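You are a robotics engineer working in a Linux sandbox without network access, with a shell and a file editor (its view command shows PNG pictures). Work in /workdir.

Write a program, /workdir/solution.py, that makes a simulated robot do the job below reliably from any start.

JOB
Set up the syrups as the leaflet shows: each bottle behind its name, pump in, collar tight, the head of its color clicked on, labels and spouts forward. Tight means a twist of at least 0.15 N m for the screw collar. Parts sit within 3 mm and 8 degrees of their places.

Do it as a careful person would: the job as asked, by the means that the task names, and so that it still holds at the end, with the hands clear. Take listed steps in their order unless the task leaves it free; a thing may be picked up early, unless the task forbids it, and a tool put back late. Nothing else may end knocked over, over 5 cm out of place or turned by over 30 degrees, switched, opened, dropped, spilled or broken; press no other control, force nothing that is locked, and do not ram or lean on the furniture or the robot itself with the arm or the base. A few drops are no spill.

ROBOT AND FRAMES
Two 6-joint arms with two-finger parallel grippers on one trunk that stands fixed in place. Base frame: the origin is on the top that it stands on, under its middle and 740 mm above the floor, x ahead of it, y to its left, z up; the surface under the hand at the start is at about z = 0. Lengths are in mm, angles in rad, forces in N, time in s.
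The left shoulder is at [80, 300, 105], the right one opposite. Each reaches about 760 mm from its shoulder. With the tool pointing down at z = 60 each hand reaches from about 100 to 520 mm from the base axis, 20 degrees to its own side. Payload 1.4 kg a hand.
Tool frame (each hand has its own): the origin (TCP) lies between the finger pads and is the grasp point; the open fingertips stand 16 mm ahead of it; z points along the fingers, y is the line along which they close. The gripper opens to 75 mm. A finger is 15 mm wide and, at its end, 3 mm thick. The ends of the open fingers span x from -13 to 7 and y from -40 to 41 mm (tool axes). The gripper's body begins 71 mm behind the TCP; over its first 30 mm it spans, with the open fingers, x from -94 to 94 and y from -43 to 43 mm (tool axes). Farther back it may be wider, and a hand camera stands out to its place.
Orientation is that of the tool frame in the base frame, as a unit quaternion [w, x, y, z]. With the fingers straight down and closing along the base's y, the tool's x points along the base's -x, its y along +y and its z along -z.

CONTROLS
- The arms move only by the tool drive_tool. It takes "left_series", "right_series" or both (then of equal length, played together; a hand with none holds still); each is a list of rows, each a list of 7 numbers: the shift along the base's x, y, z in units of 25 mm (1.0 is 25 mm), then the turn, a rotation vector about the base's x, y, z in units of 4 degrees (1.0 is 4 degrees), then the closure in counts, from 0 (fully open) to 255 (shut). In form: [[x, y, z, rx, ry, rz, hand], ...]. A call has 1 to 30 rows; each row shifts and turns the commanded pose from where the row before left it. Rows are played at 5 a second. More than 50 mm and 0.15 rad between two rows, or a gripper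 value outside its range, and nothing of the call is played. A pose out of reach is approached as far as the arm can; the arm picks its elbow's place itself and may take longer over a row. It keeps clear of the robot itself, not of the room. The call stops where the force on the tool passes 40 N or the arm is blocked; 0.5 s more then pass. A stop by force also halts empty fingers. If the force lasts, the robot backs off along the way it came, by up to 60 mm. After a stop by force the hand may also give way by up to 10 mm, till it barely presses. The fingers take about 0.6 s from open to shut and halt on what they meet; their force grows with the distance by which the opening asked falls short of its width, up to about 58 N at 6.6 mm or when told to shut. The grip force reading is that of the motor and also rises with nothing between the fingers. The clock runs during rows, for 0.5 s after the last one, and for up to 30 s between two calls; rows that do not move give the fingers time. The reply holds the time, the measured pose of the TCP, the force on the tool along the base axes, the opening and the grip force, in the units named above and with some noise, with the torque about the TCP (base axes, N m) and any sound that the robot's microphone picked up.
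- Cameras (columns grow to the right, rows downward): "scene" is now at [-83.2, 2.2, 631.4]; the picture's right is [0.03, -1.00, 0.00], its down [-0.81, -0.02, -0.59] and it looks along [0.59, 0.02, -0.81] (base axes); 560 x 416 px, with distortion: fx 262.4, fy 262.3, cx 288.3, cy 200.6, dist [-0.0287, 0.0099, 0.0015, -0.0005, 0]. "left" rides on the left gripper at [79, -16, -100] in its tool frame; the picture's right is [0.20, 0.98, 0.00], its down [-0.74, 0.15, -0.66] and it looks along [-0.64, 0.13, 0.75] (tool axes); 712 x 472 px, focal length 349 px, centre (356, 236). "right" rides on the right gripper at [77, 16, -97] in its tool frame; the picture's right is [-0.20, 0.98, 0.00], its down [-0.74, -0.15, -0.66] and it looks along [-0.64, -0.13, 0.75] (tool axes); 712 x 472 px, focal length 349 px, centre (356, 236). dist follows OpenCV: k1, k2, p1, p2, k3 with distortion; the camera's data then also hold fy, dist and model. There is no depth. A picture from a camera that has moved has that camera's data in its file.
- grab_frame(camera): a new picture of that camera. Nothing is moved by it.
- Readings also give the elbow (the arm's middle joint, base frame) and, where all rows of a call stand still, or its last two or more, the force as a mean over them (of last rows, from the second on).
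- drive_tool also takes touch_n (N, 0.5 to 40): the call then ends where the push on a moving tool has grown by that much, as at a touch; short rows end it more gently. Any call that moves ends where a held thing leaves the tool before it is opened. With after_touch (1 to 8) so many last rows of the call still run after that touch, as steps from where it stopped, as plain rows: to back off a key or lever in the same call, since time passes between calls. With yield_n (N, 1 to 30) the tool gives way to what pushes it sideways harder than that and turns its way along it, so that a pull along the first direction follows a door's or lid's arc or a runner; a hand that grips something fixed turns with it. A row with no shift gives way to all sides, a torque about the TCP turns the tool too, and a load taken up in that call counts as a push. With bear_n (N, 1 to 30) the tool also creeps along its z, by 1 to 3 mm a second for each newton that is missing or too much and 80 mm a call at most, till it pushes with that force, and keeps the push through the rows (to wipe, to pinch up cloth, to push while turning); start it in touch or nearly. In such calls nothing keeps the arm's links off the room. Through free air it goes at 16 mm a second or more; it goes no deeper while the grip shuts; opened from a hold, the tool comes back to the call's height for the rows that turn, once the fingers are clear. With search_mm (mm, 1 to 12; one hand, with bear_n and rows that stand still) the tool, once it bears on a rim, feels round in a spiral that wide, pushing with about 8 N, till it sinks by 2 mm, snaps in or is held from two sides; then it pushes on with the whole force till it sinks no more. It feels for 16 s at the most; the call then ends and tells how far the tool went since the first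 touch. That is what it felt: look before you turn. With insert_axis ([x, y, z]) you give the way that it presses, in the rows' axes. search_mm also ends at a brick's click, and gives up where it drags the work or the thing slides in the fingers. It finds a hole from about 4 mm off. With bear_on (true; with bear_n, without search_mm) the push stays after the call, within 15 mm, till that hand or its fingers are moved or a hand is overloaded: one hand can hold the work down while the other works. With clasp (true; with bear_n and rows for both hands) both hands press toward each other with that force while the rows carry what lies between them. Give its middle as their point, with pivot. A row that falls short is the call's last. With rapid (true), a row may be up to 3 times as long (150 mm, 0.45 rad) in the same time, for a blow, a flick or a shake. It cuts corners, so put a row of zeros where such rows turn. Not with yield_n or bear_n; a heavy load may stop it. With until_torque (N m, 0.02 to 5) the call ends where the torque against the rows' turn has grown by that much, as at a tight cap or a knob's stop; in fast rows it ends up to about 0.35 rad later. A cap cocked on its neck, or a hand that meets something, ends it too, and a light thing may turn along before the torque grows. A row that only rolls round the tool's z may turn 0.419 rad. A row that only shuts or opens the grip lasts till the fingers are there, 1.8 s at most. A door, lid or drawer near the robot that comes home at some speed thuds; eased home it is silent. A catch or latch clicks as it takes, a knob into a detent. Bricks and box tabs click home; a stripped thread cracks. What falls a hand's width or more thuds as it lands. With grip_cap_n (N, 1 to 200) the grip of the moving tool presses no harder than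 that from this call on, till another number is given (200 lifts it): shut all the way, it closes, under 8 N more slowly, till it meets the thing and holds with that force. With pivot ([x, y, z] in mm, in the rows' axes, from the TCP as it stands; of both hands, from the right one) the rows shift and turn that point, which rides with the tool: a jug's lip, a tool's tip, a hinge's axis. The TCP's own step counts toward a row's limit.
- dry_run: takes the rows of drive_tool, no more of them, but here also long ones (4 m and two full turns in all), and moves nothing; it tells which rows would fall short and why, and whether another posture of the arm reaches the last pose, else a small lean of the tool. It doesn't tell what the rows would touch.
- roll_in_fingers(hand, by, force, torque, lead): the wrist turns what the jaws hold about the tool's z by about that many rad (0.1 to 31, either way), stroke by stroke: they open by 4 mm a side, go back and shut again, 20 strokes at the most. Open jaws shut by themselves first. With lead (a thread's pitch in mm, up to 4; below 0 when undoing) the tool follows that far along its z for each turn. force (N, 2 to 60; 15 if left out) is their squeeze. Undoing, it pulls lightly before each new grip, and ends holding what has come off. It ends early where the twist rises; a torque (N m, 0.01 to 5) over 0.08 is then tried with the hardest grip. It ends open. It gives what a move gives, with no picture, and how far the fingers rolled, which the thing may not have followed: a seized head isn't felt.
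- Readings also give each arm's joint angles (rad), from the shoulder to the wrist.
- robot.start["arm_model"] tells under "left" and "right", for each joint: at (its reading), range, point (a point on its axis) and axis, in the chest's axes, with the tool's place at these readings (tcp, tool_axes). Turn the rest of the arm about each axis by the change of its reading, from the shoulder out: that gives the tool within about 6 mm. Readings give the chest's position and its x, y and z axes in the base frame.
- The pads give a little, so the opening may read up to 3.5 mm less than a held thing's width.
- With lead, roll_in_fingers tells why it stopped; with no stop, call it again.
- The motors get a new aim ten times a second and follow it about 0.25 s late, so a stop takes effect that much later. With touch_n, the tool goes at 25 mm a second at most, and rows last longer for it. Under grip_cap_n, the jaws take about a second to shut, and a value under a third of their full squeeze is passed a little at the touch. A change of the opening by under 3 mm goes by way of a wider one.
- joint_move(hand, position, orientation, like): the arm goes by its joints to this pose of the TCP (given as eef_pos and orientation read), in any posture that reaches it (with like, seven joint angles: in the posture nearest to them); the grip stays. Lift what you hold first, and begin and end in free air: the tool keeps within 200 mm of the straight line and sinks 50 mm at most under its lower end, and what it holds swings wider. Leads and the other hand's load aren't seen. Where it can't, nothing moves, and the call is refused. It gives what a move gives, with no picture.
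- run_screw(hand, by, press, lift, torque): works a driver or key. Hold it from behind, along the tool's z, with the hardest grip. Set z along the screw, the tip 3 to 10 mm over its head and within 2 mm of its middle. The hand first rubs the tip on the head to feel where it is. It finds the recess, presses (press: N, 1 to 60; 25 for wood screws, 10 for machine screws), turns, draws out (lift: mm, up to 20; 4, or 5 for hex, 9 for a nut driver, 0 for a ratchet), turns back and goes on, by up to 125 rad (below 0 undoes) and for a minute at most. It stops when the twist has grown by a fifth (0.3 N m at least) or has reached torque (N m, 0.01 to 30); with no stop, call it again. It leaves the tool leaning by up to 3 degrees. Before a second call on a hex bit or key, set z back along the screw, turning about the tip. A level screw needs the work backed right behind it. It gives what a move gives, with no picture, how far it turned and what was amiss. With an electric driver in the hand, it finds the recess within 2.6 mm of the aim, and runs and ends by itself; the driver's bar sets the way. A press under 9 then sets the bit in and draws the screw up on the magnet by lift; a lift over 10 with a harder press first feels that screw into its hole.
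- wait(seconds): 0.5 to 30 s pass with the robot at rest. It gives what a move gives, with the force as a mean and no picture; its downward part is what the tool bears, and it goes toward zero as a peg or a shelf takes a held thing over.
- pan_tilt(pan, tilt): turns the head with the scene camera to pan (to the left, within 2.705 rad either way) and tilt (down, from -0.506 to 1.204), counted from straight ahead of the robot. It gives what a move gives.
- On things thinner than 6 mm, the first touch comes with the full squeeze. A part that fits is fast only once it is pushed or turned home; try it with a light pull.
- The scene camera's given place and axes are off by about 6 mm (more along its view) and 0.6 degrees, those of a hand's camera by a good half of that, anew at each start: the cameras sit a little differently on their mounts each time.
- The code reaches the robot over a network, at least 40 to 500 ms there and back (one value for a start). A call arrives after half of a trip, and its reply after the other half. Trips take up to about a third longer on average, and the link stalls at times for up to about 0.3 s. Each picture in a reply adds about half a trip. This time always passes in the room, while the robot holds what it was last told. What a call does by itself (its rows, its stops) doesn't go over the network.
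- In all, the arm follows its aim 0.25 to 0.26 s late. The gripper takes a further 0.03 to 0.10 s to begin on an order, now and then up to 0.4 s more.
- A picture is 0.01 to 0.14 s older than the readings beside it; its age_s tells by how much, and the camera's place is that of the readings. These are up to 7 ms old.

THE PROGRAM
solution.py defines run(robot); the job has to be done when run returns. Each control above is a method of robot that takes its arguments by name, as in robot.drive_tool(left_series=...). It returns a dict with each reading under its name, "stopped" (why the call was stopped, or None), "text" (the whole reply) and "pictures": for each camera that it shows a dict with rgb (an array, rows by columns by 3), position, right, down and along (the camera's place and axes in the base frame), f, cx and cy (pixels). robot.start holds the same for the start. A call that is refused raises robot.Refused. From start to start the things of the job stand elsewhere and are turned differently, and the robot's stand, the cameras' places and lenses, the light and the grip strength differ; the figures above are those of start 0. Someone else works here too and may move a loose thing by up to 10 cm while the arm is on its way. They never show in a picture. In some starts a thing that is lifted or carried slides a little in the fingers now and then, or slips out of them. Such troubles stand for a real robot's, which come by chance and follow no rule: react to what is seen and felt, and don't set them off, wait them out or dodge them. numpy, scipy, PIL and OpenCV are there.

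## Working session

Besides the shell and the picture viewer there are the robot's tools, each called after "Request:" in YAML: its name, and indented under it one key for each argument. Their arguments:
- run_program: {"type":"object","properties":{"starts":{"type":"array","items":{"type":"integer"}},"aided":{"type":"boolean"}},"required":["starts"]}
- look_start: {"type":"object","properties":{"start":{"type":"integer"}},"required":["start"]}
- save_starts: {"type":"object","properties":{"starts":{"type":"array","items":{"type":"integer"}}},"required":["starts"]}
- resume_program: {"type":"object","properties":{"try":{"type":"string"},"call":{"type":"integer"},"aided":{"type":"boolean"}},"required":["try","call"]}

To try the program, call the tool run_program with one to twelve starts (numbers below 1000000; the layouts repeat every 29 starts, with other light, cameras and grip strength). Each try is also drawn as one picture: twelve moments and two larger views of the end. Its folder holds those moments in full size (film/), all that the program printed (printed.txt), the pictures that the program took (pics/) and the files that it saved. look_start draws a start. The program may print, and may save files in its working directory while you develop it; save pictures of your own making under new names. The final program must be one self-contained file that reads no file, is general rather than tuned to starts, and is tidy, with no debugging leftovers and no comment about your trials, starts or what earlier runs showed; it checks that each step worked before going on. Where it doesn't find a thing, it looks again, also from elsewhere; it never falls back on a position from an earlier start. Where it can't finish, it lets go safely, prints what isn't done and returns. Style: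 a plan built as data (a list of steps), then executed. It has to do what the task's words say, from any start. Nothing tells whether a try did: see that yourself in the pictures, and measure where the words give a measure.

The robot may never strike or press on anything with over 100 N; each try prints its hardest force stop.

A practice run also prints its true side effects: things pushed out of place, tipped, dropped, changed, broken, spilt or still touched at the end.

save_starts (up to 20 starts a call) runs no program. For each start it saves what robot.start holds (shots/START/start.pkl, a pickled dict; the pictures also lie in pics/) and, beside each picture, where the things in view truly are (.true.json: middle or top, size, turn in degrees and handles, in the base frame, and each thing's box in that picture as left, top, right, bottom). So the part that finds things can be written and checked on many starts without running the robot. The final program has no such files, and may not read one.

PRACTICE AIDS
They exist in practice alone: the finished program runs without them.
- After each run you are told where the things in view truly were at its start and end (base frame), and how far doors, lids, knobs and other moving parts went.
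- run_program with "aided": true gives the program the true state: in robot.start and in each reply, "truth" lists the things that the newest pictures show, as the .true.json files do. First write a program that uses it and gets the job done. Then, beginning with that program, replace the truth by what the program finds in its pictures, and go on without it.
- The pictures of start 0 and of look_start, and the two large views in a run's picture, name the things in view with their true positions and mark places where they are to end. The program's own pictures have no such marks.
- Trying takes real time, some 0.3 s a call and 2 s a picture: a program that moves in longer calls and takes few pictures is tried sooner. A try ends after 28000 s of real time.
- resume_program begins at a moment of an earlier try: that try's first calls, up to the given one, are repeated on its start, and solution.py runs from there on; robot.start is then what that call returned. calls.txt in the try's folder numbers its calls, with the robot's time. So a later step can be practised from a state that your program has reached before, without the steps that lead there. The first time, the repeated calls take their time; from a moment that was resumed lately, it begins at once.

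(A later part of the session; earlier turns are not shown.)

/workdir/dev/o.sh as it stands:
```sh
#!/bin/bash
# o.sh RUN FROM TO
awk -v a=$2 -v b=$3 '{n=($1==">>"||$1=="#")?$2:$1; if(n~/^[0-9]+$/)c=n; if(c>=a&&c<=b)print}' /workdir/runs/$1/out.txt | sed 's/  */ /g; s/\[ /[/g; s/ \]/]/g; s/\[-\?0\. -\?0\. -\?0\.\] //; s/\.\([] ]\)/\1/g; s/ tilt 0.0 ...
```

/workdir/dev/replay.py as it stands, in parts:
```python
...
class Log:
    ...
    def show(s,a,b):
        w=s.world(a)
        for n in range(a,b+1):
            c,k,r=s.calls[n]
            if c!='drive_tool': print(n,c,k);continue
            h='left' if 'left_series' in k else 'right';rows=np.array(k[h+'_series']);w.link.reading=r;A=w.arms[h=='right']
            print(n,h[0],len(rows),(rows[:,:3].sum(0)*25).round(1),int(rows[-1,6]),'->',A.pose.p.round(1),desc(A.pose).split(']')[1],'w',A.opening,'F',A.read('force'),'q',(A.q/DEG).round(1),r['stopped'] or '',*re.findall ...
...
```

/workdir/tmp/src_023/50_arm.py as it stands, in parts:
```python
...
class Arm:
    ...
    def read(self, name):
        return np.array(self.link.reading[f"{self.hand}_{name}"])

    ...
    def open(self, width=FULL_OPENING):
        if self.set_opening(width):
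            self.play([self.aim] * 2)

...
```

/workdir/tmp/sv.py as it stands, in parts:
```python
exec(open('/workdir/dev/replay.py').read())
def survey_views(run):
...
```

View /workdir/tmp/a.png

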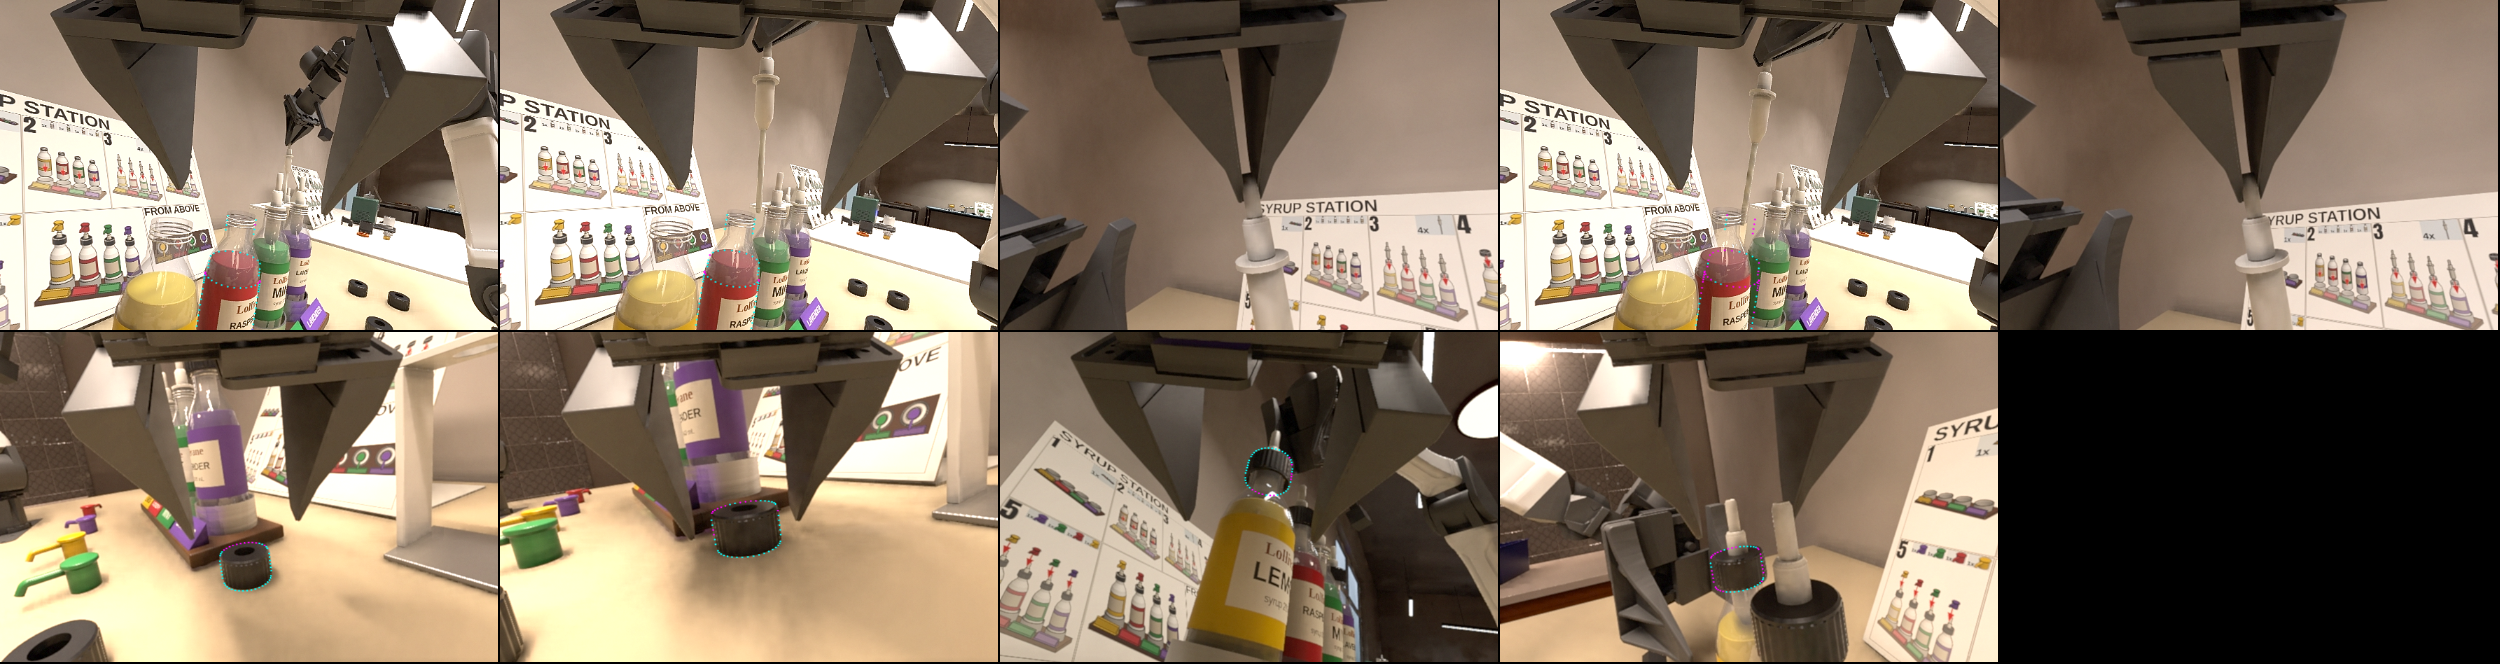

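```bash
cd /workdir; grep -l "left the tool\|heard: thud" runs/*/out.txt | while read f; do echo $f $(grep -c '^>>' $f); grep "left the tool\|heard: thud" $f | cut -c1-90 | head -4; done; ls runs | wc -l; cat > tmp/q.py <<'E'
import re,glob
import numpy as np
for f in sorted(glob.glob('/workdir/runs/0[12]*/out.txt')):
    S=[]
    for l in open(f):
        m=re.match(r'\s*(\d+) hold (.*?) \[([^\]]*)\].*err \[([^\]]*)\] tilt ([\d.]+)/([\d.]+)',l)
        if m:
            g=np.array(m[3].split(),float);e=np.array(m[4].split(),float)
            if abs(g[2])>3 or abs(e[2])>3 or float(m[6])>5: S.append((m[1],m[2][-6:],g[2],e[2],m[6]))
    print(f[14:-8],' '.join('%s:%s,%.0f,e%.0f,t%s'%s for s in S[:7]))
E
python tmp/q.py
```

```text
runs/009_start0/out.txt 0
   # 62 ['heard: thud']
runs/020_start20/out.txt 65
   # 80 ['stopped in row 8 (right hand): the held thing left the tool; the commanded pose 
Could not stand the lavender bottle behind its name: the right arm stopped: stopped in row
runs/022_start20/out.txt 41
   # 159 ['stopped in row 8 (left hand): the held thing left the tool; the commanded pose 
Could not stand the raspberry bottle behind its name: the left arm stopped: stopped in row
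runs/022_start36/out.txt 35
   # 345 ['stopped in row 1 (right hand): the held thing left the tool; the commanded pose
Could not put a pump into the raspberry bottle: the right arm stopped: stopped in row 1 (r
runs/022_start41/out.txt 47
   # 468 ['stopped in row 1 (right hand): the held thing left the tool; the commanded pose
Could not put a pump into the lavender bottle: the right arm stopped: stopped in row 1 (ri
runs/023_start46/out.txt 55
   # 404 ['heard: thud']
runs/023_start62/out.txt 125
   # 116 ['stopped in row 1 (left hand): the held thing left the tool; the commanded pose 
   # 388 ['stopped in row 7 (left hand): the held thing left the tool; the commanded pose 
50
010_start0 
011_start0 
012_start0 
013_start0 
014_start0 
015_start0 
016_start0 
017_start0 
018_start3 
019_start14 
019_start20 
019_start25 
019_start28 
020_start0 352:pump,1,e3,t0.0
020_start14 289:pump,2,e4,t2.0 292:pump,-4,e0,t1.0 663:collar,3,e0,t1.0
020_start20 355:pump,2,e3,t1.0 411:pump,2,e3,t1.0 415:pump,0,e3,t1.0 465:pump,2,e3,t0.0 1423:y head,-7,e-2,t92.0 1427:y head,0,e-4,t92.0 1459:y head,1,e-2,t91.0
020_start3 94:bottle,-8,e45,t0.0 103:bottle,0,e48,t0.0 111:bottle,0,e50,t0.0 118:bottle,-6,e46,t0.0 124:bottle,0,e21,t0.0 127:bottle,0,e6,t0.0 143:bottle,0,e14,t0.0
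021_start41 
021_start50 
022_start20 1271:y head,-1,e-1,t8.0
022_start32 123:bottle,3,e2,t1.0 457:pump,3,e3,t0.0
022_start33 364:pump,-4,e-2,t1.0 491:pump,1,e4,t1.0 496:pump,-0,e3,t0.0
022_start36 367:pump,1,e4,t0.0
022_start41 280:pump,1,e3,t1.0 284:pump,0,e4,t0.0 340:pump,-0,e3,t0.0 680:collar,6,e-1,t1.0
022_start44 
022_start48 267:pump,1,e4,t1.0 271:pump,0,e4,t0.0
022_start50 350:pump,2,e4,t2.0
022_start51 374:pump,2,e4,t1.0 378:pump,-0,e4,t1.0
022_start56 169:bottle,-5,e2,t1.0 334:pump,1,e3,t2.0 390:pump,2,e4,t2.0 393:pump,1,e4,t0.0 1103:t head,-0,e0,t7.0
023_start31 327:pump,3,e4,t0.0 509:collar,-4,e-0,t0.0
023_start34 
023_start35 293:pump,2,e4,t1.0 296:pump,-3,e1,t0.0 466:pump,2,e4,t1.0
023_start37 442:pump,4,e2,t1.0
023_start40 289:pump,0,e0,t6.0 1319:n head,-4,e-3,t1.0 1322:n head,0,e-4,t1.0
023_start45 430:pump,5,e2,t1.0
023_start46 398:pump,1,e23,t6.0 402:pump,-0,e22,t0.0
023_start49 273:pump,4,e4,t0.0
023_start53 395:pump,3,e3,t0.0
023_start62 79:bottle,-4,e1,t5.0 251:bottle,5,e-1,t20.0 260:bottle,1,e-4,t22.0 268:bottle,9,e2,t24.0 275:bottle,0,e-2,t26.0 293:bottle,8,e6,t23.0 298:bottle,0,e2,t25.0
023_start70 1031:t head,-4,e-3,t1.0
023_start85 169:bottle,-4,e1,t0.0 454:pump,5,e2,t1.0
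```

```bash
cd /workdir; dev/o.sh 022_start20 156 172; echo; dev/o.sh 022_start36 333 358; echo; dev/o.sh 022_start41 460 480; echo; dev/o.sh 023_start62 380 398; cat > tmp/q.py <<'E'
exec(open('/workdir/dev/replay.py').read())
for run,n in (('022_start20',159),('020_start20',80),('023_start62',388)):
    L=Log(run);L.show(n-3,n+1);print(L.calls[n][2]['text'][:300].replace('\n',' | '))
E
python tmp/q.py | cut -c1-210
```

```text
 157 aim right True dist 240 off 27 elev -5
 # 159 ['stopped in row 8 (left hand): the held thing left the tool; the commanded pose is now the measured one']
Could not stand the raspberry bottle behind its name: the left arm stopped: stopped in row 8 (left hand): the held thing left the tool; the commanded pose is now the measured one.
 162 hunt raspberry bottle [325 220 51]
 165 aim left True dist 313 off 14 elev 24
 166 aim right True dist 310 off 5 elev 25
 169 front raspberry bottle -8.0 doubt 2 [err [-4.6 5.6 -0.5] yaw -8/-8]
 169 found raspberry bottle None [311 308 0] [err [-4.6 5.6 -0.5] yaw -8/-8]
>> 169 t=291 cpu=125 wall=1002 stand the lemon bottle behind its name
 170 close_on lemon bottle left [451 434 142] h-42 t61

 335 over seat pump 0.8 [err [-4.3 -0.4 0] yaw 30/30]
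Done: put a pump into the mint bottle.
>> 335 t=496 cpu=151 wall=1412 put a pump into the raspberry bottle
 336 close_on pump right [476 -369 152] h-12 t54
 338 confirm pump [0.7 -3 -0.1] [0 0 -0.9] [err [-3.5 -1.3 -0.1] yaw -3/-3]
 340 confirm pump [1.2 -0.4 0.3] [0 0 -0.4] [err [-2.3 -1.6 0.3] yaw -4/-3]
 # 345 ['stopped in row 1 (right hand): the held thing left the tool; the commanded pose is now the measured one']
Could not put a pump into the raspberry bottle: the right arm stopped: stopped in row 1 (right hand): the held thing left the tool; the commanded pose is now the measured one.
>> 348 t=515 cpu=154 wall=1438 put a pump into the lemon bottle
 349 close_on pump right [478 -372 152] h-14 t60
 352 confirm pump [-0.2 1.3 0.3] [0 0 1.1] [err [-1.5 0.6 0.3] yaw -2/-2]
 354 confirm pump [2.8 -2.8 1.5] [0 0 -1.4] [err [1.3 -2.2 1.5] yaw -4/-2]
 356 closed 12.1 [1.2 0.3 3] [-0.1 -0.2 -0.1]
 358 aim left True dist 189 off 5 elev -14

 462 confirm pump [0.2 1.5 -0.8] [err [-1.6 2.3 -0.8] yaw -14/-13]
 465 confirm pump [-0 -0.4 -0.7] [0 0 1] [err [-1.6 1.9 -0.7] yaw -13/-13]
 # 468 ['stopped in row 1 (right hand): the held thing left the tool; the commanded pose is now the measured one']
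Could not put a pump into the lavender bottle: the right arm stopped: stopped in row 1 (right hand): the held thing left the tool; the commanded pose is now the measured one.
>> 471 t=763 cpu=186 wall=1908 put a pump into the lavender bottle
 472 close_on pump right [418 -241 152] h7 t48
 475 confirm pump [-1.5 -1.3 -0.4] [0 0 -0.8] [err [-1.1 0.5 -0.4] yaw -14/-14]
 478 confirm pump [-0.5 -0.2 -0.4] [0 0 1.1] [err [-1.6 0.4 -0.4] yaw -12/-14]
 479 closed 12.4 [2.6 0.7 2.2] [0.2 -0.6 -1]

 381 confirm lemon bottle [-0.9 -0.6 0.4] [err [-8.6 -1.9 -0.1] yaw -105/-104]
 384 confirm lemon bottle [-0.1 0.7 0.6] [err [-8.7 -1.1 0.1] yaw -105/-104]
 387 closed 26.5 [-0.3 0.6 1] [-0.2 0 0.1]
 # 388 ['stopped in row 7 (left hand): the held thing left the tool; the commanded pose is now the measured one']
Could not stand the lemon bottle behind its name: the grip was lost.
 391 hunt lemon bottle [339 465 36]
 394 aim left True dist 239 off 23 elev 11
 395 aim right True dist 310 off 1 elev 8
 398 front lemon bottle -105.0 doubt 1 [err [-9.4 -1.1 -0.5] yaw -105/-103]
 398 found lemon bottle None [334 460 0] [err [-9.4 -1.1 -0.5] yaw -105/-103]
>> 398 t=578 cpu=157 wall=1592 stand the lavender bottle behind its name
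156 l 7 [-1.6 -1.3 34.5] 255 -> [309.2 325.5 173.8]  h-26 t60 w 26.5 F [-1.9 -2.5 -7. ] q [ 27.9 -35.2 132.6  38.7  46.2  33.7] 
157 r 8 [-33.6  25.6  -1.2] 0 -> [180.8 -57.7 106.7]  h39 t65 w 74.6 F [-0.5  0.3  2.6] q [ 84.1 -41.4 154.8   7.5  40.3  21.6] 
158 grab_frame {'camera': 'right'}
159 l 18 [ -32.8 -318.4   33.1] 255 -> [342.8 211.3 192.7]  h-31 t53 w 0.0 F [2.1 3.3 1.8] q [-10.3 -27.8 123.1  34.2  17.2  12.3] stopped in row 8 (left hand): the held thing left the tool; the commanded pose 
160 wait {'seconds': 1.0}
clock: 277.4 | left_eef_pos: [348.8, 206.5, 192.5] | left_orientation: [0.424, 0.238, 0.865, -0.128] | left_force: [2.1, 3.3, 1.8] | left_ft_torque: [-0.12, -0.07, 0.03] | left_gripper_width: 0.0 | left_finger_
77 r 3 [ 0. -0. -0.] 255 -> [239.2 201.6 147.3]  h60 t54 w 26.7 F [0.9 2.5 0.5] q [72.8 19.5 89.9 13.9 10.3  6.1] 
78 r 7 [ 0.2 -0.7 36.5] 255 -> [237.3 195.7 173.1]  h60 t52 w 26.7 F [-0.6 -2.2 -7.1] q [72.7 19.4 82.5 23.6 10.1  6. ] 
79 grab_frame {'camera': 'scene'}
80 r 20 [  41.  -360.3   23.9] 255 -> [241.8 118.9 225.2]  h58 t54 w 0.0 F [-2.7 -4.5 -4.2] q [68.8  3.  92.  28.5  8.8  5. ] stopped in row 8 (right hand): the held thing left the tool; the commanded pose is n
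81 r 2 [ 0. -0. -0.] 193 -> [242.5 119.1 225.8]  h58 t54 w 18.0 F [-0.4 -1.5  0.3] q [68.8  3.1 91.9 28.4  9.   5.3] 
clock: 174.7 | left_eef_pos: [157.5, 509.0, 239.1] | left_orientation: [0.151, -0.53, 0.829, 0.094] | left_force: [-0.1, 0.4, 0.4] | left_ft_torque: [0.02, 0.0, 0.01] | left_gripper_width: 75.1 | left_finger_fo
385 l 2 [0.  1.4 0.7] 88 -> [337.8 464.  143. ]  h-5 t68 w 49.3 F [-0.8 -2.  -4.3] q [ 50.6 -22.9 139.6   6.9  48.3  33.4] 
386 l 2 [-0.3 -0.2  0.4] 88 -> [336.8 465.6 142.9]  h-5 t68 w 49.3 F [-0.5 -1.8 -2.1] q [ 51.  -22.9 139.6   6.9  48.5  33.5] 
387 l 3 [-0. -0. -0.] 255 -> [336.9 465.6 143. ]  h-5 t68 w 26.5 F [-0.5 -4.   0.7] q [ 51.  -22.8 139.5   7.   48.5  33.6] 
388 l 7 [-0.2 -0.2 36.7] 255 -> [337.3 465.2 179.7]  h-5 t68 w 0.2 F [0.1 1.9 1.8] q [ 50.9 -24.5 132.3  15.3  48.4  33.5] stopped in row 7 (left hand): the held thing left the tool; the commanded pose is now t
389 wait {'seconds': 1.0}
clock: 564.0 | left_eef_pos: [340.5, 473.7, 186.1] | left_orientation: [0.564, 0.072, 0.822, 0.025] | left_force: [0.1, 1.9, 1.8] | left_ft_torque: [0.0, 0.01, 0.01] | left_gripper_width: 0.2 | left_finger_forc
```

```bash
cd /workdir; for r in 023_start40 023_start34 023_start35 023_start53 023_start85 023_start49 023_start70 023_start37 023_start45; do echo == $r; grep -B1 -A1 '^Could\|^The \| found ' runs/$r/out.txt | grep -v '^--\|^>>\| aim ' | sed 's/  */ /g' | cut -c1-130 | head -32; done
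```

```text
== 023_start40
 971 confirm lemon bottle [ 0.8 -0.4 0.7] [0. 0. 0.] [err [-5.3 1.2 0.2] tilt 0.0/0.0 yaw 1/1]
Could not screw the lemon collar tight: the lemon bottle is not where it should be.
 980 hunt lemon bottle [278. -17. 16.]
 988 front lemon bottle 1.5 doubt 0 [err [-6.1 1.6 -0.5] tilt 0.0/0.0 yaw 2/1]
 988 found lemon bottle rack [278. -17. 16.] [err [-6.1 1.6 -0.5] tilt 0.0/0.0 yaw 2/1]
 1031 swing right [277. -23. 182.] h81 t40 w 49.1 lag [ 0.3 0.6 -0. ] [ 0.5 -0.3 -0.3] [-2.4 -0.1 -1.4] [0.03, -0.05, -0.07]
Could not screw the lemon collar tight: the collar is not where it should be.
 1038 hunt collar [278. -17. 158.]
 1046 found collar lemon bottle [278. -17. 158.] [err [-6.1 1.6 0. ] tilt 0.0/0.0 yaw 2/-152]
 1063 swing right [281. -20. 183.] h81 t39 w 48.7 lag [1.4 1.1 0.8] [ 0.2 -0.3 -0.3] [-4.7 -2.2 -3.5] [0.0, -0.06, -0.07]
Could not screw the lemon collar tight: the collar is not where it should be.
 1070 hunt collar [278. -17. 158.]
 1078 found collar lemon bottle [278. -17. 158.] [err [-5.1 2.6 0. ] tilt 0.0/0.0 yaw 2/-155]
 1097 swing right [279. -19. 183.] h81 t40 w 48.7 lag [0.8 0.3 1. ] [ 0.5 -0.2 -0.3] [-4.4 -2.4 -4. ] [0.02, -0.03, -0.06]
Could not screw the lemon collar tight: the collar is not where it should be.
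 1104 hunt collar [278. -17. 158.]
 1112 found collar lemon bottle [278. -17. 158.] [err [-5.1 2.6 0. ] tilt 0.0/0.0 yaw 2/-157]
== 023_start34
 842 confirm lemon bottle [ 2.3 -1.4 1.8] [0. 0. 0.] [err [ 3.1 -6.8 1.3] tilt 0.0/0.0 yaw 1/1]
Could not screw the lemon collar tight: the lemon bottle is not where it should be.
 851 hunt lemon bottle [336. 75. 16.]
 859 front lemon bottle 1.0 doubt 1 [err [ 0.8 -5.4 -0.5] tilt 0.0/0.0 yaw 1/1]
 859 found lemon bottle rack [336. 75. 16.] [err [ 0.8 -5.4 -0.5] tilt 0.0/0.0 yaw 1/1]
== 023_start35
The lavender head has been moved.
Could not stand the lavender bottle behind its name: things have been moved.
The lavender head has been moved.
Could not turn the mint label forward: things have been moved.
The lavender head has been moved.
Could not turn the lemon label forward: things have been moved.
The mint head has been moved.
Could not turn the mint label forward: things have been moved.
The mint head has been moved.
Could not turn the mint label forward: things have been moved.
 984 confirm lavender head [-1.7 -2. 0.1] [0. 0. 0.2] [err [-11.9 2.2 0.1] tilt 0.0/0.0 yaw -89/-90]
The mint head has been moved.
Could not click the lavender head on: things have been moved.
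== 023_start53
The mint head has been moved.
Could not bring the mint label back to the front: things have been moved.
 963 close_on lavender head left [202. -49. 22.] h-77 t15
The mint head has been moved.
Could not click the lavender head on: things have been moved.
 981 confirm mint head [0.5 1.4 0.8] [0. 0. 0.6] [err [-0. -0.7 0.8] tilt 0.0/0.0 yaw 112/112]
The lavender head has been moved.
Could not click the mint head on: things have been moved.
 987 close_on raspberry head left [203. 73. 22.] h-17 t39
The lavender head has been moved.
Could not click the raspberry head on: things have been moved.
== 023_start85
 1097 close_on raspberry head right [168. -1. 22.] h40 t39
The raspberry head has been moved.
Could not click the raspberry head on: things have been moved.
 1381 swing left [366. 79. 224.] h-10 t39 w 24.2 lag [-2. 0.3 -1.9] [ 0.2 0.2 -0.2] [-2.4 3.9 0.6] [-0.08, -0.06, -0.14]
Could not see that the lemon spout and label face forward: the head does not come to sit right.
== 023_start49
== 023_start70
== 023_start37
== 023_start45
 1046 close_on lavender head right [280. -39. 22.] h-28 t39
The lavender head has been moved.
Could not click the lavender head on: things have been moved.
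```

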